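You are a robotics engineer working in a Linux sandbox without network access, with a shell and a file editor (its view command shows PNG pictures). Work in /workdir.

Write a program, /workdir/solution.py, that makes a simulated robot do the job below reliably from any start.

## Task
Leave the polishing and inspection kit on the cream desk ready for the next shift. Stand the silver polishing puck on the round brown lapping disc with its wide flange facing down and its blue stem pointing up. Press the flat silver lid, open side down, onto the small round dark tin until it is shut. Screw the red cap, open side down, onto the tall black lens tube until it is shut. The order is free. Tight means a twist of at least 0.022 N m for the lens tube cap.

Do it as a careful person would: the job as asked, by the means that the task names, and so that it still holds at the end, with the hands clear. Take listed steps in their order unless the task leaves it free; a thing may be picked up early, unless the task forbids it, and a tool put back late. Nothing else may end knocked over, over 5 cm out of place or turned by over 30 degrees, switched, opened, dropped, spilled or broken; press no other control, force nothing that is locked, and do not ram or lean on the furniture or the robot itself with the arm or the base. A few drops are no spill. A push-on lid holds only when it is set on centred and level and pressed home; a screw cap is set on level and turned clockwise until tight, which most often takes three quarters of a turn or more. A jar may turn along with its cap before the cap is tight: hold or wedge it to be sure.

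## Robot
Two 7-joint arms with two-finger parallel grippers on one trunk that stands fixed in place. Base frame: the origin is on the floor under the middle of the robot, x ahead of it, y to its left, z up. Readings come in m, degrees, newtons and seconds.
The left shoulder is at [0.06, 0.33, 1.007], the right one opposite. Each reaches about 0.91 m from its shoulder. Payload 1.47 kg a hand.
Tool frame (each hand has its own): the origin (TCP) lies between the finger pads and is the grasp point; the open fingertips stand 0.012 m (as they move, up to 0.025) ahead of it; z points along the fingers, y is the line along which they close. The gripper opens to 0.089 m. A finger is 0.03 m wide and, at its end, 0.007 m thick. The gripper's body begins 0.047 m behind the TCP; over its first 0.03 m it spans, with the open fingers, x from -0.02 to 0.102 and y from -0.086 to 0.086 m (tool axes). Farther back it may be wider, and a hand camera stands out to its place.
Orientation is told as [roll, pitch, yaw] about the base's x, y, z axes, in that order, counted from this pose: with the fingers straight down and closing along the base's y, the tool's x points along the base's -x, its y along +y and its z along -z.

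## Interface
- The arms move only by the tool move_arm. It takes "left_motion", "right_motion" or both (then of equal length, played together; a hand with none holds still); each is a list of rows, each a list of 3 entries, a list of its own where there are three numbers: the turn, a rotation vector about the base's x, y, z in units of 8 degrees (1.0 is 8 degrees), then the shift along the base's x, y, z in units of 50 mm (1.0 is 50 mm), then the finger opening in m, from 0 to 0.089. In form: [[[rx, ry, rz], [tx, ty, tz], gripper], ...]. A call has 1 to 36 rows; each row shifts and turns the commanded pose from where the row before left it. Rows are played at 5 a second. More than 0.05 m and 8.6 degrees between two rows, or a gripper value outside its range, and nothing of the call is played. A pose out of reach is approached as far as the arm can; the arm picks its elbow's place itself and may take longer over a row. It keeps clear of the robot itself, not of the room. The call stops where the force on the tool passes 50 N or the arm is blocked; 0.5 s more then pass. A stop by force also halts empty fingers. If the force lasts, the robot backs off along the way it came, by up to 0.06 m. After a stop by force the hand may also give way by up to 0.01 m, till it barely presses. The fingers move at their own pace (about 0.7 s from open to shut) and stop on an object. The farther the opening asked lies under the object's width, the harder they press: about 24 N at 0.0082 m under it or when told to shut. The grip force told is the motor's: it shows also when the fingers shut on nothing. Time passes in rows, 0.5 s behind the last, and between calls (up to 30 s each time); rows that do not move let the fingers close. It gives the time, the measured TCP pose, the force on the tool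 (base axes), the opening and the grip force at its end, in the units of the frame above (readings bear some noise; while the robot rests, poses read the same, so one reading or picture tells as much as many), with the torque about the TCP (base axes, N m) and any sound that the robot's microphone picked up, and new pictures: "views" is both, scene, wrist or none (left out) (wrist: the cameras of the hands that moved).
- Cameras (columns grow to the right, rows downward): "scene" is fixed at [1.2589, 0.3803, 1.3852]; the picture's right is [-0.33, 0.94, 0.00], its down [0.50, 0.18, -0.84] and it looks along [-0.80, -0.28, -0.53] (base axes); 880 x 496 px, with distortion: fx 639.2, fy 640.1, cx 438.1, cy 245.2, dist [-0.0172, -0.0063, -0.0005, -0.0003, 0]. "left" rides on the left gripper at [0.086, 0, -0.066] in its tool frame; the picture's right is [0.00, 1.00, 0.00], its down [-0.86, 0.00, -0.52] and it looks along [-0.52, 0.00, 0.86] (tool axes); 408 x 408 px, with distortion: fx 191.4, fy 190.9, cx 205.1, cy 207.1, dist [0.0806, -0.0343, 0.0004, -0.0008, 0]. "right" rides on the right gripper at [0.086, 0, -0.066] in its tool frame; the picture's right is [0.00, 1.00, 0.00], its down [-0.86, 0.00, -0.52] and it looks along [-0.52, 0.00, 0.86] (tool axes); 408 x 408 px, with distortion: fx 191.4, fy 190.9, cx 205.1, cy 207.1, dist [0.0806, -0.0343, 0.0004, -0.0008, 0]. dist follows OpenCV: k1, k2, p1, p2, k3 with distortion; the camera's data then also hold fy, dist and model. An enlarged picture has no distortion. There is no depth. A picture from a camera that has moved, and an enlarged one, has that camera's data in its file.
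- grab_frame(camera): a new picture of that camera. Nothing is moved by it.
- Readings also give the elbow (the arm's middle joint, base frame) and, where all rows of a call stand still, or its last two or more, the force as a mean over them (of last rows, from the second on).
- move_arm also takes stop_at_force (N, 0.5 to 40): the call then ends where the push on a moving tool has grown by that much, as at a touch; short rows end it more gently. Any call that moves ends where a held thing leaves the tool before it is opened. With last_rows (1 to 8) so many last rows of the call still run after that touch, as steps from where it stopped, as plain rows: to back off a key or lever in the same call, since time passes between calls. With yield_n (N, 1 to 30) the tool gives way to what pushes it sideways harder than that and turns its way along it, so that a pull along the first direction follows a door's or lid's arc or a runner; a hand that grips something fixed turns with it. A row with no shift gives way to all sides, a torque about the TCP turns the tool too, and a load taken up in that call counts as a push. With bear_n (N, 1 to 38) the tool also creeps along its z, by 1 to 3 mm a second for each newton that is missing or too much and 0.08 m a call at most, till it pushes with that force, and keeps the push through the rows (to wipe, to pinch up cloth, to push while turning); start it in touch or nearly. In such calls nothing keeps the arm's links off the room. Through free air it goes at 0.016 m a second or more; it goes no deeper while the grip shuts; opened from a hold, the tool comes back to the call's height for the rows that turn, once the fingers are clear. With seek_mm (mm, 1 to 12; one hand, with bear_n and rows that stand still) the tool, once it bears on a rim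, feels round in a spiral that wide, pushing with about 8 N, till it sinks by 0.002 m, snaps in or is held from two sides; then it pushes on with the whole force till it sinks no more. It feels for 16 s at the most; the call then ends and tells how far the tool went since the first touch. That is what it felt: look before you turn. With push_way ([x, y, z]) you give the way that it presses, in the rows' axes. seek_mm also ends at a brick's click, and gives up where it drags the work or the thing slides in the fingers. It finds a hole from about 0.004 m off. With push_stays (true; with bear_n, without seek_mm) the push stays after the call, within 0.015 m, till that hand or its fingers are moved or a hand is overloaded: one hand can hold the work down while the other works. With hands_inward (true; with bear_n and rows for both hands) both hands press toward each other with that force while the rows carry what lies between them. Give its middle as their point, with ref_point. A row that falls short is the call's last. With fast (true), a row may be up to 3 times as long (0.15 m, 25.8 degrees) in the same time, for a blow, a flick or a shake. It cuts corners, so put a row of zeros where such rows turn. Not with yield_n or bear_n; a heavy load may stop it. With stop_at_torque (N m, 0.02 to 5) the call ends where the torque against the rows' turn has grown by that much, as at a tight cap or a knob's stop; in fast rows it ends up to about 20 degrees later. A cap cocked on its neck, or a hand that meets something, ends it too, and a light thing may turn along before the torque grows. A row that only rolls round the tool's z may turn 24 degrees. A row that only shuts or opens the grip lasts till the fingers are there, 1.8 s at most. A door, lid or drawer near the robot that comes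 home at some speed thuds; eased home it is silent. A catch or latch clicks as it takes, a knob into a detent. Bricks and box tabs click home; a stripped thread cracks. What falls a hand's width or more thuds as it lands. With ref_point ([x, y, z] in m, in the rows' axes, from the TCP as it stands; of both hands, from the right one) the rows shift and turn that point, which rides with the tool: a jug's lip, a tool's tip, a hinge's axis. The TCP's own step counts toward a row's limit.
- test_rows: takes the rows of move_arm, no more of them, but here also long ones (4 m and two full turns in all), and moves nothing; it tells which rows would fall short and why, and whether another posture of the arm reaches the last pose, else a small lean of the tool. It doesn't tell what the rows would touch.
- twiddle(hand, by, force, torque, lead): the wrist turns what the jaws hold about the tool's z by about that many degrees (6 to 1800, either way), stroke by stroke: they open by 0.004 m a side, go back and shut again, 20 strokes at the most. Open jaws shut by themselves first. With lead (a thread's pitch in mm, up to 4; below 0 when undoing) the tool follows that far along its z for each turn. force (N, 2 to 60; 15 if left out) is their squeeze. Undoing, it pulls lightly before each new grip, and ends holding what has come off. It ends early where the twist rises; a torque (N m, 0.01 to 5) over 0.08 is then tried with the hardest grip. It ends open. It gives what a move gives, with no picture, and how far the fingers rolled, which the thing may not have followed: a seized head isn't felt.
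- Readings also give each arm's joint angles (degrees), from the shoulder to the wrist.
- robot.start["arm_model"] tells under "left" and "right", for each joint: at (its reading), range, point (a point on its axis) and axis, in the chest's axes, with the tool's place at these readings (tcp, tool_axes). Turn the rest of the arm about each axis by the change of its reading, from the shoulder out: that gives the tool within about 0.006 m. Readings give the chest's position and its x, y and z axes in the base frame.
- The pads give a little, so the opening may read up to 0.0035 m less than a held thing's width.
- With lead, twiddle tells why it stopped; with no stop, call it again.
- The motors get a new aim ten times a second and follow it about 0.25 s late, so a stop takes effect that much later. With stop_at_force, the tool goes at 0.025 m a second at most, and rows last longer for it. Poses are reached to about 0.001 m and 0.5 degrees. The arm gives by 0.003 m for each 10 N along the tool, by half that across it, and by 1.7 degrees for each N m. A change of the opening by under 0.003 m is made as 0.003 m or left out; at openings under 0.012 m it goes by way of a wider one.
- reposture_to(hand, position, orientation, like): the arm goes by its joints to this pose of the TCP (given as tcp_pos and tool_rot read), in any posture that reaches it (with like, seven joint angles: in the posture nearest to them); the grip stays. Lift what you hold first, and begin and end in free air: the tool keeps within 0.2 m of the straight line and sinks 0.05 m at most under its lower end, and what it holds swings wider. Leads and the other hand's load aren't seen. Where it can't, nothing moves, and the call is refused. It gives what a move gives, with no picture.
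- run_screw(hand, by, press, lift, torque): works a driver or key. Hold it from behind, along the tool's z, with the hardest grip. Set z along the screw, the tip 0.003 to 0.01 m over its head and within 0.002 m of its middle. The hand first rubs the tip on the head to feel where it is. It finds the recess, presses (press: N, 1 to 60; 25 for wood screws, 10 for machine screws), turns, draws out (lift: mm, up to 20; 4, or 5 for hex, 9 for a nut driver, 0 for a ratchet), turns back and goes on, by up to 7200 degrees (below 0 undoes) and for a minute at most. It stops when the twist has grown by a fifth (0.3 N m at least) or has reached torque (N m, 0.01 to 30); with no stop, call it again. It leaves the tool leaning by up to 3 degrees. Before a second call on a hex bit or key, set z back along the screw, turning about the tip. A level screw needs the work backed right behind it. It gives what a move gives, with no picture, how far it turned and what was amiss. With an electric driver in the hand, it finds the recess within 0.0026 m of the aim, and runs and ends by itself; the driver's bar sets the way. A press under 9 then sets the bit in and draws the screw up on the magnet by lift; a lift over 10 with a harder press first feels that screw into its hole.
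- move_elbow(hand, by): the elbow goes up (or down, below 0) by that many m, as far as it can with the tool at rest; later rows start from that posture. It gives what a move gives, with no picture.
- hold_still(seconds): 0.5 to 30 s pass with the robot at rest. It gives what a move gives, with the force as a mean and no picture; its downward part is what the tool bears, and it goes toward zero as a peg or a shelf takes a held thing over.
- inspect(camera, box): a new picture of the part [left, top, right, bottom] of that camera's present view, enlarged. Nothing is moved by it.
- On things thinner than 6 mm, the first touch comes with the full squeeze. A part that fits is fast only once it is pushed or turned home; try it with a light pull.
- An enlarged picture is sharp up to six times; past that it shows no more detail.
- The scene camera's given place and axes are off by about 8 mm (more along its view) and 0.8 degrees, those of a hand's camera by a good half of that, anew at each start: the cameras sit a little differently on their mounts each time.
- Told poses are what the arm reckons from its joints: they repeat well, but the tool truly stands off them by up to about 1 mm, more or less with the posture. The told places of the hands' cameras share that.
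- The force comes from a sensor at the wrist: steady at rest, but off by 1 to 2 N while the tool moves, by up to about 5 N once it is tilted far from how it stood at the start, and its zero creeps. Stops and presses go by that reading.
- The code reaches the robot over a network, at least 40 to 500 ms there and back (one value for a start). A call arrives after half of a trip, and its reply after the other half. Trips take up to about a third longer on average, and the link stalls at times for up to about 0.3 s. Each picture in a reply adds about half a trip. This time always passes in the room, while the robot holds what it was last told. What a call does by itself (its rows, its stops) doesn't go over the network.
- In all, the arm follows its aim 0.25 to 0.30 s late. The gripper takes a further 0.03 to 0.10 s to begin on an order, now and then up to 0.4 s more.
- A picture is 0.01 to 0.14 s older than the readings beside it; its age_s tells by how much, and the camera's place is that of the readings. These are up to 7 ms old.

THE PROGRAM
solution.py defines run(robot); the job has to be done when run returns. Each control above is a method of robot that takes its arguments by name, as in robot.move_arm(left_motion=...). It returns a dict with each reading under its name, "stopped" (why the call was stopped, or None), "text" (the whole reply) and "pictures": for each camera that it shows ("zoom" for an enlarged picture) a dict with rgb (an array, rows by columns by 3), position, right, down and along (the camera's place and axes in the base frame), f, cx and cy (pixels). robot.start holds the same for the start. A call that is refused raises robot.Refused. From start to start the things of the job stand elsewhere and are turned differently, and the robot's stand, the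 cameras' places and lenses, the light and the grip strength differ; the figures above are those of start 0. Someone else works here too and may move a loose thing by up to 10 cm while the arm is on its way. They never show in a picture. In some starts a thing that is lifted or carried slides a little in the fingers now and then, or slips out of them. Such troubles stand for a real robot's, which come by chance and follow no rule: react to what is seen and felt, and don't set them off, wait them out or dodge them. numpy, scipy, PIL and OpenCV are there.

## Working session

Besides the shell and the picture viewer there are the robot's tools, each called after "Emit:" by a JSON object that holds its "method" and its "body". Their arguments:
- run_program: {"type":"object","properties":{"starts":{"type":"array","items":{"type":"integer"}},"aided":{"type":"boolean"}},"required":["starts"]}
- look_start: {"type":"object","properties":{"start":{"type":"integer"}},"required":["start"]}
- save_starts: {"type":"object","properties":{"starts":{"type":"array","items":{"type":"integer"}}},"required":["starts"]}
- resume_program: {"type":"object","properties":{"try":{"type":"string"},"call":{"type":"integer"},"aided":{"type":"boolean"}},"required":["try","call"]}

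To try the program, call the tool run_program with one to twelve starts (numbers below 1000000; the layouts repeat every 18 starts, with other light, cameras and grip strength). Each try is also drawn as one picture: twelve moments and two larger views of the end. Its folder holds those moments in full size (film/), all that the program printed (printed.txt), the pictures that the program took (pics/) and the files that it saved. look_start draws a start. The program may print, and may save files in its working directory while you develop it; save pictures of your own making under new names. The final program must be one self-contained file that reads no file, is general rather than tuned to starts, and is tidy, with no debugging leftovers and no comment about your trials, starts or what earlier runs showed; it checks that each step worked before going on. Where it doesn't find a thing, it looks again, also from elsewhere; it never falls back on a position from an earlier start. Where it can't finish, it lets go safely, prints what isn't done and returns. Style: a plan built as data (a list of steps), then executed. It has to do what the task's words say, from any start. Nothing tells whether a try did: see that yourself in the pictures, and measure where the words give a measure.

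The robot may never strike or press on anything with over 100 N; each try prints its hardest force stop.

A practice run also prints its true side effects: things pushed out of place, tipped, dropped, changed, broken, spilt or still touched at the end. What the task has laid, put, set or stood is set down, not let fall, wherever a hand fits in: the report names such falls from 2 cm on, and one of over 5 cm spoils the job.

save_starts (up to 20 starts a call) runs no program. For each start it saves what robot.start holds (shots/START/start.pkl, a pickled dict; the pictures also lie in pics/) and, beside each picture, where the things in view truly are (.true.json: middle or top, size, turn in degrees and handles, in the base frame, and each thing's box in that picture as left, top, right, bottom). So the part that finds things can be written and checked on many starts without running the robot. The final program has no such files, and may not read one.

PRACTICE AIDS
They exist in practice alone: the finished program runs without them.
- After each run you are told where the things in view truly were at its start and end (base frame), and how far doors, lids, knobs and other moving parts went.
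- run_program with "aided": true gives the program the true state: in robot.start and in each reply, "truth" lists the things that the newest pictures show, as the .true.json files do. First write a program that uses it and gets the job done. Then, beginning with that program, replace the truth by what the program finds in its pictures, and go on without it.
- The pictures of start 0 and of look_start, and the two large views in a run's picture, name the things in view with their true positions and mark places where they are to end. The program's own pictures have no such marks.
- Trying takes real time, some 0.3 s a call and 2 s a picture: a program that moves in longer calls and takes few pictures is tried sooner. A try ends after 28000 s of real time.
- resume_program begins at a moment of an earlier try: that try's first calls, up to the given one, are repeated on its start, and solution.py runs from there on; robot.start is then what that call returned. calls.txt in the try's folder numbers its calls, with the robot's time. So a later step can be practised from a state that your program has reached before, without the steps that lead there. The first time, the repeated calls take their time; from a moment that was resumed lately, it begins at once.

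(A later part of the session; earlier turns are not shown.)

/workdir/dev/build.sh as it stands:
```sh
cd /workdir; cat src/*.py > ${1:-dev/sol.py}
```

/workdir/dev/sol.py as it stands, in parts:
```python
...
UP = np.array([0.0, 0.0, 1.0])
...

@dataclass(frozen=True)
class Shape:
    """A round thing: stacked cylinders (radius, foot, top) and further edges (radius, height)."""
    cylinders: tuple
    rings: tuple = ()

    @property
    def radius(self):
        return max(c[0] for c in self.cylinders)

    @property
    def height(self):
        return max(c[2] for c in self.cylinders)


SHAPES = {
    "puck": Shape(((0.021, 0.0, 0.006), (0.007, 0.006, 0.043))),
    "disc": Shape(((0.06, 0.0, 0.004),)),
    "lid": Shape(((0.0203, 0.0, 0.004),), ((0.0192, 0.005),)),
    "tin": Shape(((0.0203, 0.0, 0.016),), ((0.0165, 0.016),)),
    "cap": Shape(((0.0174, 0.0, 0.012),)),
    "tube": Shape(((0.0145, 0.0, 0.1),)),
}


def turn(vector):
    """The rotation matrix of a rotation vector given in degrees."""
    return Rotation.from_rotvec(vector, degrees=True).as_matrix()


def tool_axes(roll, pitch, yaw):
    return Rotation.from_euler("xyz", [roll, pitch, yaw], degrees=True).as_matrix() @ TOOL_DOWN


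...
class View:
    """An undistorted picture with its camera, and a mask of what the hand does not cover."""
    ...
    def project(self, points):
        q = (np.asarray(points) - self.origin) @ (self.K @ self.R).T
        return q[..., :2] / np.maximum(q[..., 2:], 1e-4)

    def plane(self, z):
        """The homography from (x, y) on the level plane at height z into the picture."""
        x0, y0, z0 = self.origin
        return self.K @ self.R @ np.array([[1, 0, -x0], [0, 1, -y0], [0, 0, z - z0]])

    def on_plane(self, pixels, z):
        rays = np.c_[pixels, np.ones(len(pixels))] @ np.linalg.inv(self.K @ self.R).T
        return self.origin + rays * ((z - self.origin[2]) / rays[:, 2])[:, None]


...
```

View /tmp/m.png

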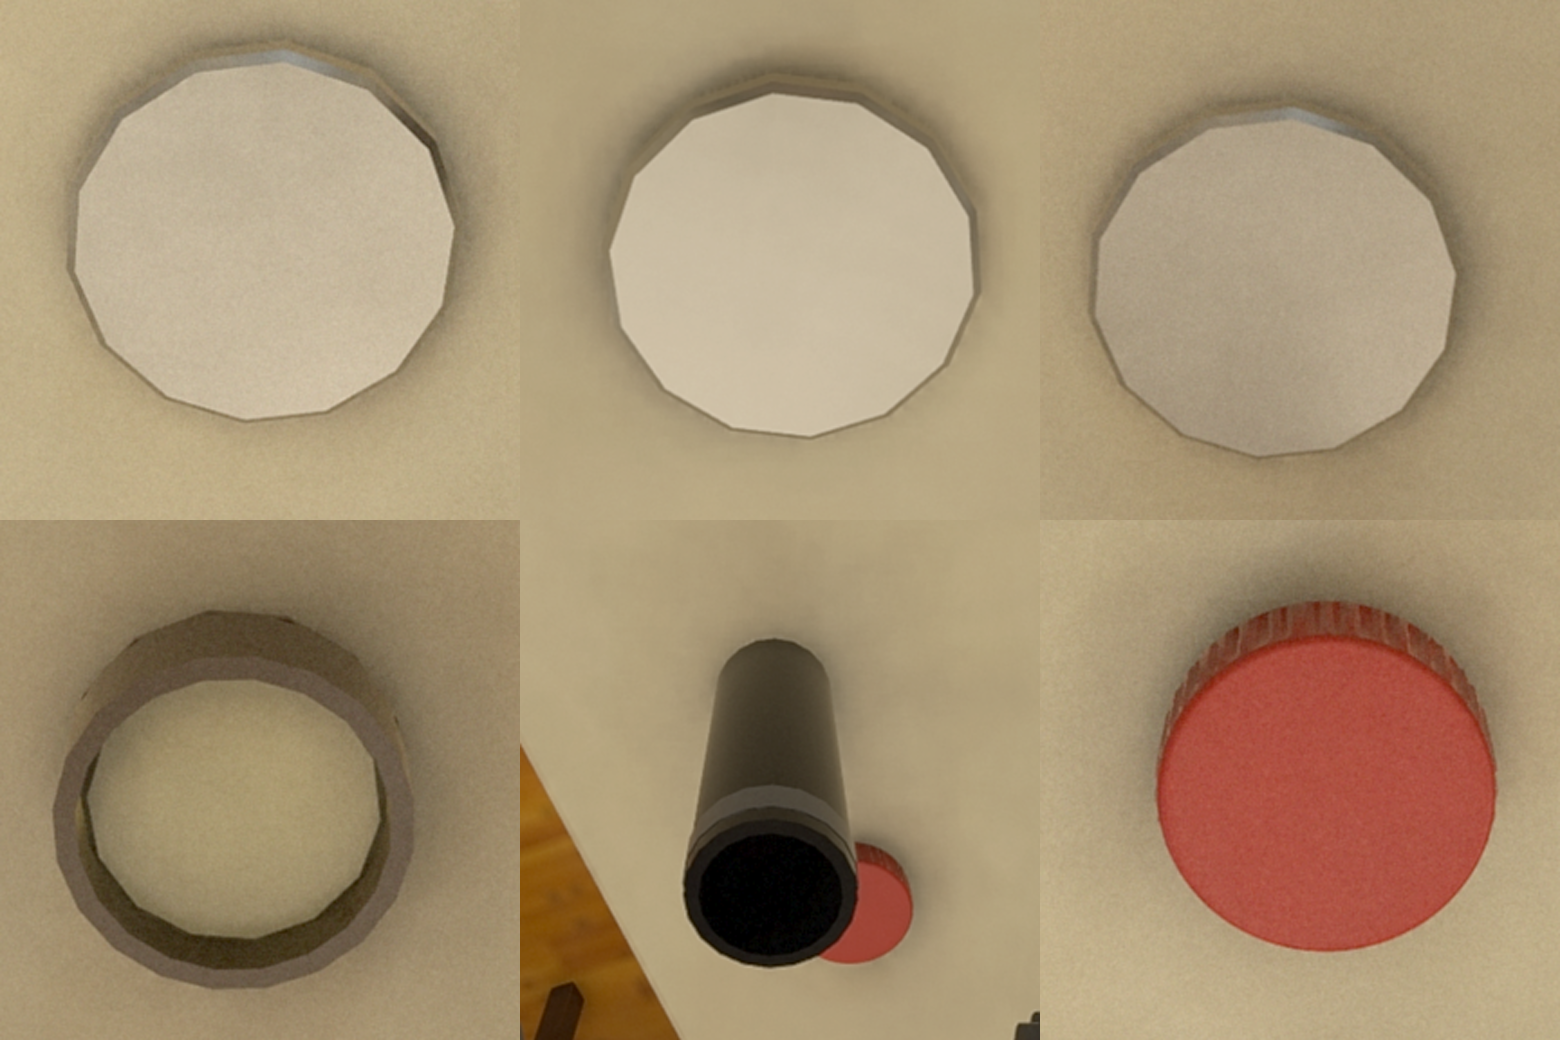

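```bash
cd /workdir; cat > src/30_fit.py <<'E'


# ------------------------------------------------------------------------- measuring a thing

@dataclass
class Sighting:
    """Where a thing's foot is, how its axis leans (x and y per unit of height), and how well it fits."""
    foot: np.ndarray
    lean: np.ndarray
    support: float


def place_on(points, state):
    """Points of a thing's own frame in the base frame; the state is the foot and the lean."""
    return state[:3] + points @ Rotation.from_rotvec([-state[4], state[3], 0]).as_matrix().T


def visible_edges(shape, state, eye):
    """Points on the edges of a shape that show from the eye, and the edges' directions there."""
    eye = Rotation.from_rotvec([-state[4], state[3], 0]).apply(eye - state[:3], inverse=True)
    points, tangents = [], []
    for radius, height in shape.rings:
        angles = np.linspace(0, 2 * np.pi, int(np.clip(radius / 0.0002, 40, 120)), endpoint=False)
        points.append(np.c_[radius * np.cos(angles), radius * np.sin(angles), 0 * angles + height])
        tangents.append(np.c_[-np.sin(angles), np.cos(angles), 0 * angles])
    aside = np.linalg.norm(eye[:2])
    for (radius, foot, top), side in itertools.product(shape.solids, (1, -1)):
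        if aside > 1.2 * radius:
            angle = np.arctan2(eye[1], eye[0]) + side * np.arccos(radius / aside)
            step = 0.0015 * np.linalg.norm(eye - top * UP) / aside
            heights = np.arange(foot + step, top - step, step)
            points.append([radius * np.cos(angle), radius * np.sin(angle), 0] + heights[:, None] * UP)
            tangents.append(np.tile(UP, (len(heights), 1)))
    points, tangents = np.vstack(points), np.vstack(tangents)
    rays, shown = eye - points, np.ones(len(points), bool)
    for radius, foot, top in shape.solids:
        enter, leave = (np.maximum((z - points[:, 2]) / rays[:, 2], 0) for z in (foot, top))
        nearest = np.clip(-(points * rays)[:, :2].sum(1) / (rays[:, :2] ** 2).sum(1), enter, leave)
        passes = np.linalg.norm((points + nearest[:, None] * rays)[:, :2], axis=1)
        shown &= (leave <= 0) | (passes > radius - 1e-6)
    return points[shown], tangents[shown]


def fit_shape(view, shape, guess, reach, z_spread, lean_spread=0.003):
    """Lays a shape's edges over a picture, searching within `reach` of the guessed foot."""
    state = np.append(guess, [0, 0])
    per_mm = view.K[0, 0] / ((guess + shape.height * UP - view.origin) @ view.R[2]) / 1000
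    free = view.free.astype(np.float32)

    def outline():
        points, tangents = visible_edges(shape, state, view.origin)
        pixels = view.project(place_on(points, state))
        along = view.project(place_on(points + 1e-4 * tangents, state)) - pixels
        return points, pixels, along[:, ::-1] * [1, -1] / np.linalg.norm(along, axis=1, keepdims=True)

    def contrast(slopes, spots, normals):
        """The step in colour across the edges at these spots, and whether the spots are in sight."""
        spots = spots.astype(np.float32)
        dx, dy, seen = (cv2.remap(image, spots, None, cv2.INTER_LINEAR) for image in (*slopes, free))
        step = np.linalg.norm(dx * normals[:, None, :1] + dy * normals[:, None, 1:], axis=2)
        return step * (seen == 1), seen == 1

    for blur, span in ((1.0, reach * 1000), (0.3, 1.5)):
        slopes = view.slopes(blur * per_mm)
        points, pixels, normals = outline()
        grid = np.arange(-int(span / blur), int(span / blur) + 1) * blur * per_mm
        shifts = np.array(list(itertools.product(grid, grid)))
        step, _ = contrast(slopes, pixels[:, None] + shifts, normals)
        shift = shifts[(step / (step + 0.25)).sum(0).argmax()]
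        middle = place_on(points, state).mean(0)
        state[:3] += view.on_plane(view.project(middle)[None] + shift, middle[2])[0] - middle
    slopes = view.slopes(0.17 * per_mm)
    for span in (1.5, 1.2, 0.9, 0.7, 0.6, 0.6):
        points, pixels, normals = outline()
        offsets = np.linspace(-1, 1, 31) * max(span * per_mm, 1.5)
        step, seen = contrast(slopes, pixels[:, None] + offsets[:, None] * normals[:, None], normals)
        peaks = (step > np.roll(step, 1, 1)) & (step >= np.roll(step, -1, 1)) & seen.all(1, keepdims=True)
        merit = np.where(peaks, np.sqrt(step), 0) * np.hanning(len(offsets)) ** 0.5
        best = merit.argmax(1)
        strength = np.where(merit.max(1) > 0, step[np.arange(len(step)), best], 0)
        found, weights = pixels + offsets[best, None] * normals, np.minimum(strength / 0.2, 1)

        def misfit(trial):
            miss = ((view.project(place_on(points, trial)) - found) * normals).sum(1) / per_mm
            return weights * np.arctan(miss / 0.4)

        state = least_squares(lambda s: np.r_[misfit(s), (s[2] - guess[2]) / z_spread, s[3:] / lean_spread],
                              state, x_scale=[0.001] * 3 + [0.02] * 2, method="lm").x
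    shown = seen.all(1)
    support = np.sum((strength > 0.08) & (abs(misfit(state)) < 0.8 * weights)) / max(shown.sum(), 0.35 * len(shown))
    DEBUG.update(points=points, found=found, normals=normals, weights=weights, state=state)
    return Sighting(state[:3], state[3:], float(support))
DEBUG = {}
E
python - <<'E'
import re
p='/workdir/src/10_head.py'; s=open(p).read()
a=s.index('@dataclass(frozen=True)'); b=s.index('def turn(')
s=s[:a]+'''@dataclass(frozen=True)
class Shape:
    """A round thing: solid cylinders (radius, foot, top) and the edges that show (radius, height)."""
    solids: tuple
    rings: tuple

    @property
    def radius(self):
        return max(solid[0] for solid in self.solids)

    @property
    def height(self):
        return max(solid[2] for solid in self.solids)


SHAPES = {
    "puck": Shape(((0.0205, 0.0, 0.006), (0.0069, 0.006, 0.043)), ((0.02, 0.006), (0.0069, 0.043))),
    "disc": Shape(((0.0597, 0.0, 0.004),), ((0.0597, 0.004),)),
    "lid": Shape(((0.0203, 0.0, 0.003), (0.0192, 0.003, 0.005)), ((0.0192, 0.005),)),
    "tin": Shape(((0.0203, 0.0, 0.016),), ((0.0203, 0.0), (0.0203, 0.016), (0.0175, 0.016))),
    "cap": Shape(((0.0174, 0.0, 0.012),), ((0.0174, 0.0), (0.0172, 0.012))),
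    "tube": Shape(((0.0143, 0.0, 0.092), (0.0135, 0.092, 0.1)), ((0.0143, 0.0), (0.0135, 0.1), (0.0112, 0.1))),
}


'''+s[b:]
open(p,'w').write(s)
p='/workdir/src/20_view.py'; s=open(p).read()
s=s.replace('''    def plane(self, z):''','''    def slopes(self, blur):
        """The colour slopes along columns and rows, scaled so that a sharp edge reads its full step."""
        blur = max(blur, 0.8)
        smooth = cv2.GaussianBlur(self.log, (0, 0), blur) * np.float32(np.hypot(blur, 1) * 2.5 / 8)
        return cv2.Sobel(smooth, -1, 1, 0), cv2.Sobel(smooth, -1, 0, 1)

    def plane(self, z):''')
open(p,'w').write(s)
E
sh dev/build.sh
cat > dev/tfit.py <<'E'
import sys,pickle,time; sys.path.insert(0,'/workdir/dev')
from sol import *; import sol
np.set_printoptions(precision=1,suppress=True,linewidth=200)
def load(s):
    return [d for d in pickle.load(open(f'/workdir/runs/013_start{s}/close.pkl','rb')) if d[0]!='joints']
def overlay(view,rgb,size=270):
    im=cv2.resize(rgb,None,fx=2,fy=2,interpolation=cv2.INTER_CUBIC)
    for p in view.project(place_on(DEBUG['points'],DEBUG['state'])): cv2.circle(im,tuple((p*2+.5).round().astype(int).tolist()),2,(0,255,0),-1)
    return cv2.resize(im,(size,size),interpolation=cv2.INTER_AREA)
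if __name__=='__main__':
  for s in sys.argv[1:]:
    ims=[]
    for a,n,T,o,pic,zm in load(s):
        v=View(zm,np.array(o[a+'_tcp_pos']),tool_axes(*o[a+'_tool_rot']),o[a+'_finger_gap'])
        g=np.array(T['centre'][:2]+[0.75]); t=time.time()
        r=fit_shape(v,SHAPES[n],g,0.015,0.01)
        print(n,(r.foot-g)*1000,f'{r.support:.2f}',end=' | ' if len(ims)%4<3 else f' {time.time()-t:.2f}s\n'); ims.append(overlay(v,zm['rgb']))
    ims=np.array(ims).reshape(6,-1,270,270,3) if len(ims)==24 else None
    if ims is not None: cv2.imwrite(f'/tmp/m{s}.png',np.hstack([np.vstack(c) for c in ims])[...,::-1])
E
python dev/tfit.py 16 12
```

```text
puck [-0.1  6.4  5.2] 0.59 | puck [-7.4  4.4 10.8] 0.99 | puck [-7.3  2.4 11.8] 1.00 | puck [-6.1  6.2  1.7] 0.51 0.05s
disc [-0.   6.3  7.2] 0.92 | disc [-7.1  4.9  3.7] 0.84 | disc [-7.6  2.8  6.2] 0.94 | disc [-8.6  7.   1.4] 0.31 0.04s
tin [0.5 3.  0.6] 0.96 | tin [ 1.8 -4.6  0.5] 0.98 | tin [3.5 0.2 1.3] 0.95 | tin [ 5.4 -0.7  1.7] 0.95 0.05s
lid [ 2.   7.2 11.6] 0.99 | lid [ 3.1 -8.9 11.6] 1.00 | lid [ 3.1 -0.1 16.2] 1.00 | lid [ 5.8 -0.5 12.7] 0.98 0.04s
tube [2.  6.4 7.2] 0.68 | tube [ 1.3 -6.1  5.8] 0.50 | tube [ 4.9 -0.2  5.8] 0.57 | tube [ 2.7  0.4 -3.1] 0.40 0.05s
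cap [1.4 4.7 5.2] 0.96 | cap [ 2.2 -6.2  3.2] 0.98 | cap [ 3.4  0.  10.3] 1.00 | cap [ 5.4 -1.   4.1] 1.00 0.04s
puck [-1.9 -3.1  9.5] 0.73 | puck [-1.7 -0.8 12. ] 0.96 | puck [-1.2 -1.5  9.9] 0.97 | puck [-1.8 -0.4  0.2] 0.58 0.05s
disc [-1.8 -1.6  4.3] 0.87 | disc [-1.4 -0.7  4.1] 0.91 | disc [-1.8 -1.5  4.8] 0.79 | disc [-0.8 -2.4  3.1] 0.95 0.04s
tin [-2.3 -0.5  3.9] 0.61 | tin [-0.7  5.3 -8.6] 0.98 | tin [ -1.7   2.  -11.8] 0.93 | tin [-5.5  3.3  1. ] 0.50 0.06s
lid [-3.   0.4  3.5] 1.00 | lid [1.1 0.4 3.8] 1.00 | lid [-1.9  2.   4.9] 1.00 | lid [-3.5  1.9  3.9] 1.00 0.03s
tube [-3.1  0.6  3.3] 0.82 | tube [1.2 0.4 3.3] 0.80 | tube [-1.1  2.9 -1.9] 0.69 | tube [-4.7  3.3 -1.8] 0.83 0.04s
cap [-4.5 -2.3 -3.9] 0.98 | cap [ 0.3  2.6 -2.4] 0.89 | cap [-2.4  2.2 -1.2] 1.00 | cap [-4.   2.1 -1.5] 1.00 0.03s
```

```bash
cd /workdir; cat > dev/dims.py <<'E'
import sys; sys.path.insert(0,'/workdir/dev')
from tfit import *
import matplotlib; matplotlib.use('Agg'); import matplotlib.pyplot as plt
E
python -c "import matplotlib" ; cat > dev/dims.py <<'E'
import sys; sys.path.insert(0,'/workdir/dev')
from tfit import *
def mk(d,mount=None):
    a,n,T,o,pic,zm=d
    return View(zm,np.array(o[a+'_tcp_pos']),tool_axes(*o[a+'_tool_rot']),o[a+'_finger_gap'],mount)
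ALL=[]
for s in (4,5,12,16):
  for h in('left','right'):
    D=[d for d in load(s) if d[0]==h]
    keys=sorted({(d[1],*d[2]['centre'][:2]) for d in D})
    mount=np.zeros(6); off=np.zeros((len(keys),2))
    for it in range(3):
        obs=[]
        for d in D:
            k=keys.index((d[1],*d[2]['centre'][:2])); g=np.array([*(d[2]['centre'][:2]+off[k]),0.75]); v=mk(d,mount)
            r=fit_shape(v,SHAPES[d[1]],g,0.015 if it==0 else 0.003,0.01 if it==0 else 0.002)
            hh={'puck':0.043}.get(d[1],SHAPES[d[1]].height)*UP
            if r.support>0.5: obs.append((mk(d),k,g-np.append(off[k],0)+hh,(r.foot+hh-v.origin)@v.R.T))
        def res(x):
            out=[]
            for v,k,p,c in obs:
                q=(p+np.append(x[6+2*k:8+2*k],0)-v.origin-v.R.T@x[:3])@(turn(x[3:6]).T@v.R).T
                out.append((q[:2]-c[:2]/c[2]*q[2])*1000)
            return np.r_[np.concatenate(out),x[6:]*300,x[:3]*30,x[3:6]*0.3]
        x=least_squares(res,np.r_[mount,off.ravel()],loss='cauchy',f_scale=0.3,x_scale='jac').x; mount=x[:6]; off=x[6:].reshape(-1,2)
    print(s,h,mount[:3]*1000,np.round(mount[3:],2).tolist(),'res',np.median(abs(res(x)[:2*len(obs)])).round(2),abs(res(x)).max().round(2),len(obs),abs(off).max()*1000)
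    for d in D: ALL.append((s,d,mount,np.array([*(d[2]['centre'][:2]+off[keys.index((d[1],*d[2]['centre'][:2]))]),0.75])))
pickle.dump([(s,m,g) for s,d,m,g in ALL],open('/tmp/cal.pkl','wb'))
E
python dev/dims.py
```

```text
4 left [-0.1 -4.9  1.1] [-0.65, -0.16, -0.1] res 0.03 0.19 7 0.599356187758336
4 right [-0.9 -2.6  5.1] [-0.99, 0.02, -0.15] res 0.04 1.54 16 1.6341262401726149
5 left [-5.5  5.2  5.1] [-0.02, -0.02, 0.18] res 0.11 0.63 7 0.5924738178134912
5 right [ 2.2 -1.2 -3.4] [-0.65, -0.44, -0.02] res 0.07 1.73 16 1.1198396107052204
12 left [-2.9 -1.2 -0.2] [-0.23, 0.34, -0.06] res 0.12 0.58 8 0.3412620567010696
12 right [ 2.4 -4.3 -4.7] [-0.88, -0.02, 0.03] res 0.06 1.72 16 1.1928256943699305
16 left [ 0.8 -8.7 -2.2] [0.06, -0.25, -0.79] res 0.06 1.22 8 0.9411959445236903
16 right [-3.7  1.4  7. ] [-0.33, 1.02, 0.54] res 0.08 1.51 15 1.2739805086851157Traceback (most recent call last):
  File "<string>", line 1, in <module>
    import matplotlib
ModuleNotFoundError: No module named 'matplotlib'
```

```bash
cd /workdir; cat > dev/hough.py <<'E'
import sys; sys.path.insert(0,'/workdir/dev')
from tfit import *
cal=pickle.load(open('/tmp/cal.pkl','rb')); D=[d for s in(4,5,12,16) for h in('left','right') for d in load(s) if d[0]==h]
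def mk(d,mount=None):
    a,n,T,o,pic,zm=d
    return View(zm,np.array(o[a+'_tcp_pos']),tool_axes(*o[a+'_tool_rot']),o[a+'_finger_gap'],mount)
R={'flange':('puck',17,23,-1,9),'stem':('puck',5,11,36,46),'disc':('disc',56,62,-2,8),'lid':('lid',16,22,-2,8),'tin':('tin',14,22,-1,19),'cap':('cap',14,20,-1,15),'tubetop':('tube',9,16,86,104),'tubefoot':('tube',11,17,-4,6)}
ims=[]
for key,(n,r0,r1,h0,h1) in R.items():
    rs=np.arange(r0,r1,0.05); hs=np.arange(h0,h1,0.1); acc=np.zeros((2,len(hs),len(rs))); ang=np.linspace(0,2*np.pi,72,endpoint=False)
    for d,(s,m,g) in zip(D,cal):
        if d[1]!=n: continue
        v=mk(d,m); sl=v.slopes(1.0); e=v.origin-g
        if np.hypot(*e[:2])/e[2]<0.3: continue
        near=(np.cos(ang)*e[0]+np.sin(ang)*e[1])>0
        u=np.c_[np.cos(ang),np.sin(ang),0*ang]
        for i,hh in enumerate(hs):
            P=g+hh/1000*UP+rs[:,None,None]/1000*u; px=v.project(P).astype(np.float32)
            t=v.project(P[0]+1e-4*u[:,[1,0,2]]*[-1,1,0])-v.project(P[0]); nn=t[:,::-1]*[1,-1]; nn/=np.linalg.norm(nn,axis=1,keepdims=True)
            dx,dy=(cv2.remap(k,px,None,cv2.INTER_LINEAR) for k in sl); st=np.linalg.norm(dx*nn[:,:1]+dy*nn[:,1:],axis=2); st=st/(st+0.5)
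            acc[0,i]+=st[:,near].mean(1); acc[1,i]+=st[:,~near].mean(1)
    tot=acc.sum(0); pk=np.argwhere((tot==ndimage.maximum_filter(tot,(15,15)))&(tot>0.5*tot.max())); pk=sorted(pk,key=lambda k:-tot[tuple(k)])[:5]
    print(key,[(round(rs[j],2),round(hs[i],1),round(tot[i,j]/tot.max(),2)) for i,j in pk])
    im=np.dstack([acc[0],tot/2,acc[1]]); im=(255*im/im.max()).astype(np.uint8)[::-1]; im=cv2.resize(im,(380,400))
    for r in range(r0,r1): cv2.putText(im,str(r),(int((r-r0)/(r1-r0)*380),395),0,0.4,(0,255,255))
    for hh in range(h0,h1,2): cv2.putText(im,str(hh),(0,int(400-(hh-h0)/(h1-h0)*400)),0,0.4,(0,255,255))
    cv2.putText(im,key,(150,15),0,0.5,(0,255,255)); ims.append(im)
cv2.imwrite('/tmp/m.png',np.vstack([np.hstack(ims[:4]),np.hstack(ims[4:])]))
E
python dev/hough.py | sed 's/np.float64//g'
```

```text
flange [((20.8), (7.5), (1.0)), ((22.95), (1.8), (0.56))]
stem [((7.9), (41.5), (1.0)), ((7.2), (42.9), (0.98))]
disc [((61.05), (3.9), (1.0))]
lid [((19.9), (5.1), (1.0)), ((21.6), (1.3), (0.56))]
tin [((16.05), (10.7), (1.0)), ((17.35), (15.6), (0.91)), ((19.9), (15.7), (0.78)), ((17.25), (7.5), (0.7)), ((20.1), (1.7), (0.63))]
cap [((17.55), (10.9), (1.0)), ((19.35), (6.9), (0.6)), ((17.8), (1.5), (0.56))]
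tubetop [((15.2), (98.4), (1.0)), ((13.6), (101.0), (0.88)), ((12.5), (98.6), (0.8)), ((15.95), (87.2), (0.56))]
tubefoot [((15.25), (1.1), (1.0))]
```

View /tmp/m.png

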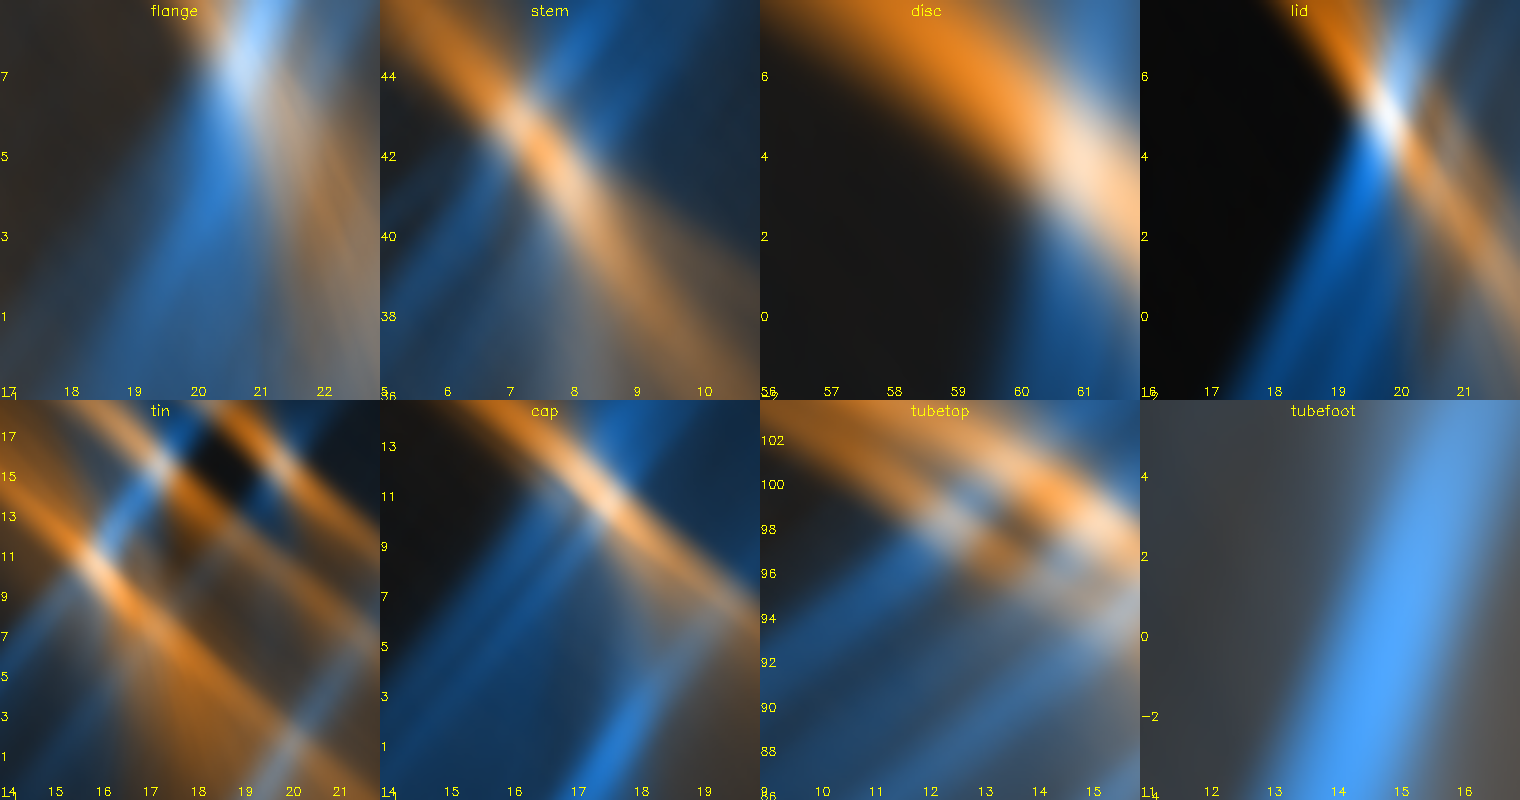

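```bash
cd /workdir; cat > dev/bundle.py <<'E'
import sys; sys.path.insert(0,'/workdir/dev')
from tfit import *
from scipy.sparse import lil_matrix
cal=pickle.load(open('/tmp/cal.pkl','rb')); D=[d for s in(4,5,12,16) for h in('left','right') for d in load(s) if d[0]==h]
def mk(d,mount=None):
    a,n,T,o,pic,zm=d
    return View(zm,np.array(o[a+'_tcp_pos']),tool_axes(*o[a+'_tool_rot']),o[a+'_finger_gap'],mount)
rings={'puck':[(20.4,7.5),(7.1,42.9)],'disc':[(59.9,4)],'lid':[(19.9,5)],'tin':[(19.9,15.7),(17.35,15.7),(20.1,0.5)],'cap':[(17.5,11),(17.5,0)],'tube':[(14.5,0),(14.0,100),(11.8,100)]}
def shape(n):
    r=np.array(rings[n])/1000
    sol={'puck':lambda:((r[0,0],0,r[0,1]),(r[1,0],r[0,1],r[1,1])),'tin':lambda:((r[0,0],r[2,1],r[0,1]),),'cap':lambda:((min(r[:,0]),r[1,1],r[0,1]),),'tube':lambda:((r[0,0],r[0,1],0.093),)}.get(n,lambda:((r[0,0],0,r[0,1]),))()
    return Shape(sol,tuple(map(tuple,r)))
cams=sorted({(c[0],d[0]) for c,d in zip(cal,D)}); keys=sorted({(c[0],d[1],*d[2]['centre'][:2]) for c,d in zip(cal,D)})
M=np.zeros((len(cams),7)); G=np.zeros((len(keys),2))
for c,d in zip(cal,D): M[cams.index((c[0],d[0])),:6]=c[1]; G[keys.index((c[0],d[1],*d[2]['centre'][:2]))]=c[2][:2]
rk=[(n,i) for n in rings for i in range(len(rings[n]))]
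for it in range(3):
    obs=[]
    for c,d in zip(cal,D):
        ci=cams.index((c[0],d[0])); k=keys.index((c[0],d[1],*d[2]['centre'][:2])); v=mk(d,M[ci,:6]); sh=shape(d[1])
        r=fit_shape(v,sh,np.append(G[k],0.75),0.002,0.002 if d[0]=='left' and it==0 else 0.0003)
        P=DEBUG['points']; rr=np.hypot(P[:,0],P[:,1])
        for i,(a,b) in enumerate(sh.rings):
            m=(abs(rr-a)<1e-7)&(abs(P[:,2]-b)<1e-7)&(DEBUG['weights']>0.5)
            if m.sum()>3: obs.append((mk(d),ci,k,rk.index((d[1],i)),P[m,:2]/a,DEBUG['found'][m],DEBUG['normals'][m]))
    x0=np.r_[M.ravel(),G.ravel(),np.array([rings[n][i] for n,i in rk]).ravel()]; a=M.size; b=a+G.size
    T=np.array([k[2:] for k in keys])
    def res(x):
        m=x[:a].reshape(-1,7); g=x[a:b].reshape(-1,2); R=x[b:].reshape(-1,2)/1000; out=[]
        for v,ci,k,j,u,f,nn in obs:
            P=np.c_[g[k]+u*R[j,0],np.full(len(u),0.75+R[j,1])]
            q=(P-v.origin-v.R.T@m[ci,:3])@(turn(m[ci,3:6]).T@v.R).T
            px=q[:,:2]/q[:,2:]*[v.K[0,0],v.K[1,1]]*(1+m[ci,6]/100)+v.K[:2,2]
            out.append(np.arctan(((px-f)*nn).sum(1)*q[:,2]/v.K[0,0]*1000/0.3)*0.5)
        return np.r_[np.concatenate(out),(m[:,:3]/0.004).ravel(),(m[:,3:6]/0.5).ravel(),m[:,6]/float(sys.argv[1]),((g-T)/0.0007).ravel(),(R[rk.index(('lid',0)),1]-0.005)*1e5,(R[rk.index(('disc',0)),1]-0.004)*1e5,(R[rk.index(('disc',0)),0]-0.0598)*5e3]
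    x=least_squares(res,x0,x_scale='jac',max_nfev=8).x
    M=x[:a].reshape(-1,7); G=x[a:b].reshape(-1,2)
    for (n,i),r in zip(rk,x[b:].reshape(-1,2)): rings[n][i]=tuple(np.round(r,2).tolist())
    print(rings,np.median(abs(res(x)))*0.6)
for c,m in zip(cams,M): print(c,m[:3]*1000,m[3:].round(2).tolist())
pickle.dump([(c[0],M[cams.index((c[0],d[0])),:6],np.append(G[keys.index((c[0],d[1],*d[2]['centre'][:2]))],0.75)) for c,d in zip(cal,D)],open('/tmp/cal2.pkl','wb'))
E
time python dev/bundle.py 0.001; time python dev/bundle.py 1
```

```text
{'puck': [(20.74, 7.76), (7.11, 43.22)], 'disc': [(60.76, 4.0)], 'lid': [(19.91, 5.0)], 'tin': [(19.85, 16.01), (17.29, 16.0), (20.0, 1.52)], 'cap': [(17.51, 11.13), (17.63, 1.0)], 'tube': [(14.91, 0.07), (14.53, 100.42), (12.19, 99.97)]} 0.12026337111508412
{'puck': [(20.72, 7.88), (6.99, 43.21)], 'disc': [(60.71, 4.0)], 'lid': [(19.91, 5.0)], 'tin': [(19.85, 16.14), (-2796652.55, -4620963.65), (19.88, 1.28)], 'cap': [(17.51, 11.2), (17.66, 1.19)], 'tube': [(14.93, 0.07), (14.95, 100.11), (12.36, 100.14)]} 0.11136622545391836
{'puck': [(20.71, 7.91), (6.95, 43.18)], 'disc': [(60.67, 4.0)], 'lid': [(19.9, 5.0)], 'tin': [(19.84, 16.09), (-42634292.58, -619148589.31), (19.82, 1.01)], 'cap': [(17.5, 11.17), (17.66, 1.19)], 'tube': [(14.92, -0.01), (15.01, 99.84), (12.37, 100.05)]} 0.10454602512873083
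(4, 'left') [ 0.1 -4.3  2.1] [-0.49, -0.16, -0.14, 0.0]
(4, 'right') [-1.  -1.5  5.6] [-0.7, 0.06, -0.23, -0.0]
(5, 'left') [-5.3  5.   5.6] [-0.14, 0.11, 0.13, -0.0]
(5, 'right') [ 1.8  1.8 -3.4] [0.04, -0.33, -0.02, 0.0]
(12, 'left') [-2.7 -0.6  0.4] [-0.05, 0.3, 0.08, -0.0]
(12, 'right') [ 2.3 -1.5 -5.1] [-0.23, 0.01, 0.03, -0.0]
(16, 'left') [ 0.  -8.2 -1.7] [0.27, -0.07, -0.21, 0.0]
(16, 'right') [-0.2  0.5  7. ] [-0.57, 0.24, 0.05, 0.0]
{'puck': [(20.73, 7.78), (7.11, 43.25)], 'disc': [(60.74, 4.0)], 'lid': [(19.9, 5.0)], 'tin': [(19.84, 15.98), (17.29, 15.97), (19.98, 1.5)], 'cap': [(17.5, 11.1), (17.61, 0.98)], 'tube': [(14.89, 0.1), (14.51, 100.37), (12.18, 99.92)]} 0.12014812340941051
{'puck': [(20.72, 7.86), (6.98, 43.16)], 'disc': [(60.67, 4.0)], 'lid': [(19.91, 5.0)], 'tin': [(19.84, 16.13), (1259723.93, 289450.18), (19.83, 1.06)], 'cap': [(17.51, 11.2), (17.65, 1.16)], 'tube': [(14.91, 0.03), (14.92, 100.17), (12.36, 100.11)]} 0.11171149967964637
{'puck': [(20.7, 7.97), (6.95, 43.26)], 'disc': [(60.69, 4.0)], 'lid': [(19.9, 5.0)], 'tin': [(-15416557.54, -8783437.95), (7848366.95, -44226152.29), (588767.36, -12926966.11)], 'cap': [(17.5, 11.15), (17.65, 1.16)], 'tube': [(14.92, -0.04), (15.01, 99.83), (12.36, 100.03)]} 0.10825938705630599
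(4, 'left') [ 0.1 -4.1  1.5] [-0.46, -0.16, -0.14, 0.3]
(4, 'right') [-1.  -1.6  5.8] [-0.73, 0.06, -0.22, -0.17]
(5, 'left') [-5.   5.2  5.7] [-0.07, 0.06, 0.13, -0.0]
(5, 'right') [ 1.8  1.7 -3.4] [0.04, -0.34, -0.02, -0.03]
(12, 'left') [-2.5 -0.4  0. ] [0.03, 0.25, 0.08, 0.28]
(12, 'right') [ 2.2 -1.5 -4.8] [-0.23, 0.03, 0.04, -0.13]
(16, 'left') [-0.  -8.2 -1.9] [0.28, -0.07, -0.22, 0.1]
(16, 'right') [-0.2  0.5  6.7] [-0.55, 0.24, 0.05, 0.19]
real	0m31.506s
user	0m35.750s
sys	0m1.059s

real	0m30.825s
user	0m35.353s
sys	0m0.815s
```

```bash
cd /workdir; python - <<'E'
p='/workdir/src/10_head.py'; s=open(p).read()
a=s.index('SHAPES = {'); b=s.index('def turn(')
s=s[:a]+'''SHAPES = {
    "puck": Shape(((0.0207, 0.0, 0.0079), (0.0073, 0.0079, 0.0432)), ((0.0207, 0.0079), (0.007, 0.0432))),
    "disc": Shape(((0.0607, 0.0, 0.004),), ((0.0607, 0.004),)),
    "lid": Shape(((0.0199, 0.0, 0.005),), ((0.0199, 0.005),)),
    "tin": Shape(((0.01985, 0.001, 0.016),),
                 ((0.01985, 0.001), (0.01985, 0.016), (0.0173, 0.016), (0.016, 0.011)), 0.0171),
    "cap": Shape(((0.0175, 0.0012, 0.01115),), ((0.01765, 0.0012), (0.0175, 0.01115))),
    "tube": Shape(((0.0149, 0.0, 0.1),), ((0.0149, 0.0), (0.01495, 0.1), (0.01235, 0.1))),
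}


'''+s[b:]
s=s.replace('''    """A round thing: solid cylinders (radius, foot, top) and the edges that show (radius, height)."""
    solids: tuple
    rings: tuple
''','''    """A round thing: cylinders (radius, foot, top), edges that show (radius, height), an open mouth."""
    solids: tuple
    rings: tuple
    mouth: float = 0.0
''')
open(p,'w').write(s)
p='/workdir/src/30_fit.py'; s=open(p).read()
s=s.replace('''        shown &= (leave <= 0) | (passes > radius - 1e-6)
''','''        leaves = np.linalg.norm((points + leave[:, None] * rays)[:, :2], axis=1)
        shown &= (leave <= 0) | (passes > radius - 1e-6) | ((leaves < shape.mouth) & (enter <= 0))
''')
open(p,'w').write(s)
E
sh dev/build.sh
cat > dev/tfit2.py <<'E'
import sys; sys.path.insert(0,'/workdir/dev')
from tfit import *
cal=pickle.load(open('/tmp/cal2.pkl','rb')); D=[d for s in(4,5,12,16) for h in('left','right') for d in load(s) if d[0]==h]
rng=np.random.default_rng(0); E={}; ims=[]
for d,(s,m,g) in zip(D,cal):
    a,n,T,o,pic,zm=d
    v=View(zm,np.array(o[a+'_tcp_pos']),tool_axes(*o[a+'_tool_rot']),o[a+'_finger_gap'],m)
    for k in range(3):
        r=fit_shape(v,SHAPES[n],g+rng.normal(size=3)*[0.004,0.004,float(sys.argv[1])],0.015,float(sys.argv[1]))
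        e=(r.foot-g)*1000; E.setdefault(n,[]).append([*e,r.support])
        if (abs(e).max()>1.5 or r.support<0.6) and len(ims)<24: ims.append(overlay(v,zm['rgb'])); cv2.putText(ims[-1],f'{s} {e} {r.support:.2f}',(2,12),0,0.45,(0,255,255))
for n,e in E.items():
    e=np.array(e); print(n,'mean',e.mean(0).round(2).tolist(),'sd',e.std(0).round(2).tolist(),'max',abs(e).max(0).round(2).tolist(),'minsup',e[:,3].min().round(2))
while len(ims)%6 or not ims: ims.append(np.zeros((270,270,3),np.uint8))
cv2.imwrite('/tmp/m.png',np.vstack([np.hstack(ims[i:i+6]) for i in range(0,len(ims),6)])[...,::-1])
E
python dev/tfit2.py 0.002;python dev/tfit2.py 0.005
```

```text
puck mean [0.84, -0.51, 0.3, 0.88] sd [3.97, 1.44, 0.66, 0.21] max [22.5, 6.34, 2.23, 1.0] minsup 0.26
disc mean [0.11, -0.34, 0.63, 0.87] sd [0.51, 0.64, 1.09, 0.08] max [2.62, 2.38, 3.12, 0.97] minsup 0.46
tin mean [-0.99, 0.07, 0.22, 0.93] sd [0.44, 0.84, 0.38, 0.02] max [1.55, 1.41, 1.0, 0.98] minsup 0.88
lid mean [-0.03, 0.0, 0.03, 1.0] sd [0.14, 0.14, 0.23, 0.0] max [0.34, 0.29, 0.79, 1.0] minsup 1.0
tube mean [-0.01, -0.02, 0.43, 0.99] sd [0.14, 0.18, 0.53, 0.01] max [0.33, 0.51, 1.77, 1.0] minsup 0.97
cap mean [-0.03, 0.09, -0.14, 1.0] sd [0.19, 0.38, 0.74, 0.02] max [0.98, 2.41, 4.84, 1.0] minsup 0.87
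puck mean [0.92, -0.5, 0.49, 0.88] sd [3.94, 1.51, 1.38, 0.22] max [22.57, 6.35, 6.05, 1.0] minsup 0.23
disc mean [0.07, -0.59, 0.98, 0.79] sd [2.18, 1.55, 3.49, 0.15] max [12.81, 5.18, 14.59, 0.97] minsup 0.28
tin mean [-1.03, 0.11, -0.42, 0.91] sd [0.53, 0.82, 2.21, 0.09] max [2.4, 1.41, 8.59, 0.98] minsup 0.56
lid mean [0.01, 0.19, 0.62, 0.99] sd [0.27, 0.68, 1.74, 0.03] max [0.89, 2.94, 6.39, 1.0] minsup 0.88
tube mean [-0.01, -0.11, -0.13, 0.97] sd [0.26, 0.8, 2.53, 0.07] max [1.09, 5.28, 11.88, 1.0] minsup 0.69
cap mean [-0.05, 0.04, -0.25, 0.99] sd [0.26, 0.44, 0.9, 0.02] max [1.26, 2.1, 4.34, 1.0] minsup 0.91
```

```bash
cd /workdir; python - <<'E'
p='/workdir/dev/bundle.py'; s=open(p).read()
a=s.index("rings={"); b=s.index("cams=")
s=s[:a]+'''rings={n:[tuple(1000*np.array(r)) for r in sh.rings] for n,sh in SHAPES.items()}
def shape(n): return SHAPES[n]
'''+s[b:]
s=s.replace("range(3):","range(2):")
open(p,'w').write(s)
E
python dev/bundle.py 0.001 | sed -n 2p; python dev/tfit2.py 0.002
```

```text
{'puck': [(20.71, 7.92), (6.95, 43.17)], 'disc': [(60.67, 4.0)], 'lid': [(19.92, 5.0)], 'tin': [(19.78, 0.87), (19.85, 16.16), (17.28, 16.14), (16.25, 10.36)], 'cap': [(17.67, 1.28), (17.51, 11.24)], 'tube': [(14.9, 0.06), (15.02, 99.96), (12.37, 100.16)]} 0.1118331092785617
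puck mean [0.78, -0.44, 0.07, 0.88] sd [3.94, 1.46, 0.56, 0.22] max [22.36, 6.39, 2.2, 1.0] minsup 0.26
disc mean [0.06, -0.27, 0.4, 0.87] sd [0.46, 0.82, 1.07, 0.09] max [1.36, 2.98, 3.35, 0.97] minsup 0.44
tin mean [0.01, -0.0, 0.45, 0.93] sd [0.1, 0.12, 0.35, 0.03] max [0.21, 0.28, 1.22, 0.99] minsup 0.88
lid mean [-0.01, 0.02, 0.25, 1.0] sd [0.11, 0.12, 0.22, 0.0] max [0.26, 0.33, 0.75, 1.0] minsup 1.0
tube mean [-0.0, -0.0, 0.66, 0.99] sd [0.14, 0.22, 0.49, 0.01] max [0.35, 0.55, 2.07, 1.0] minsup 0.97
cap mean [-0.01, 0.08, 0.09, 1.0] sd [0.17, 0.37, 0.73, 0.02] max [0.97, 2.46, 4.6, 1.0] minsup 0.86
```

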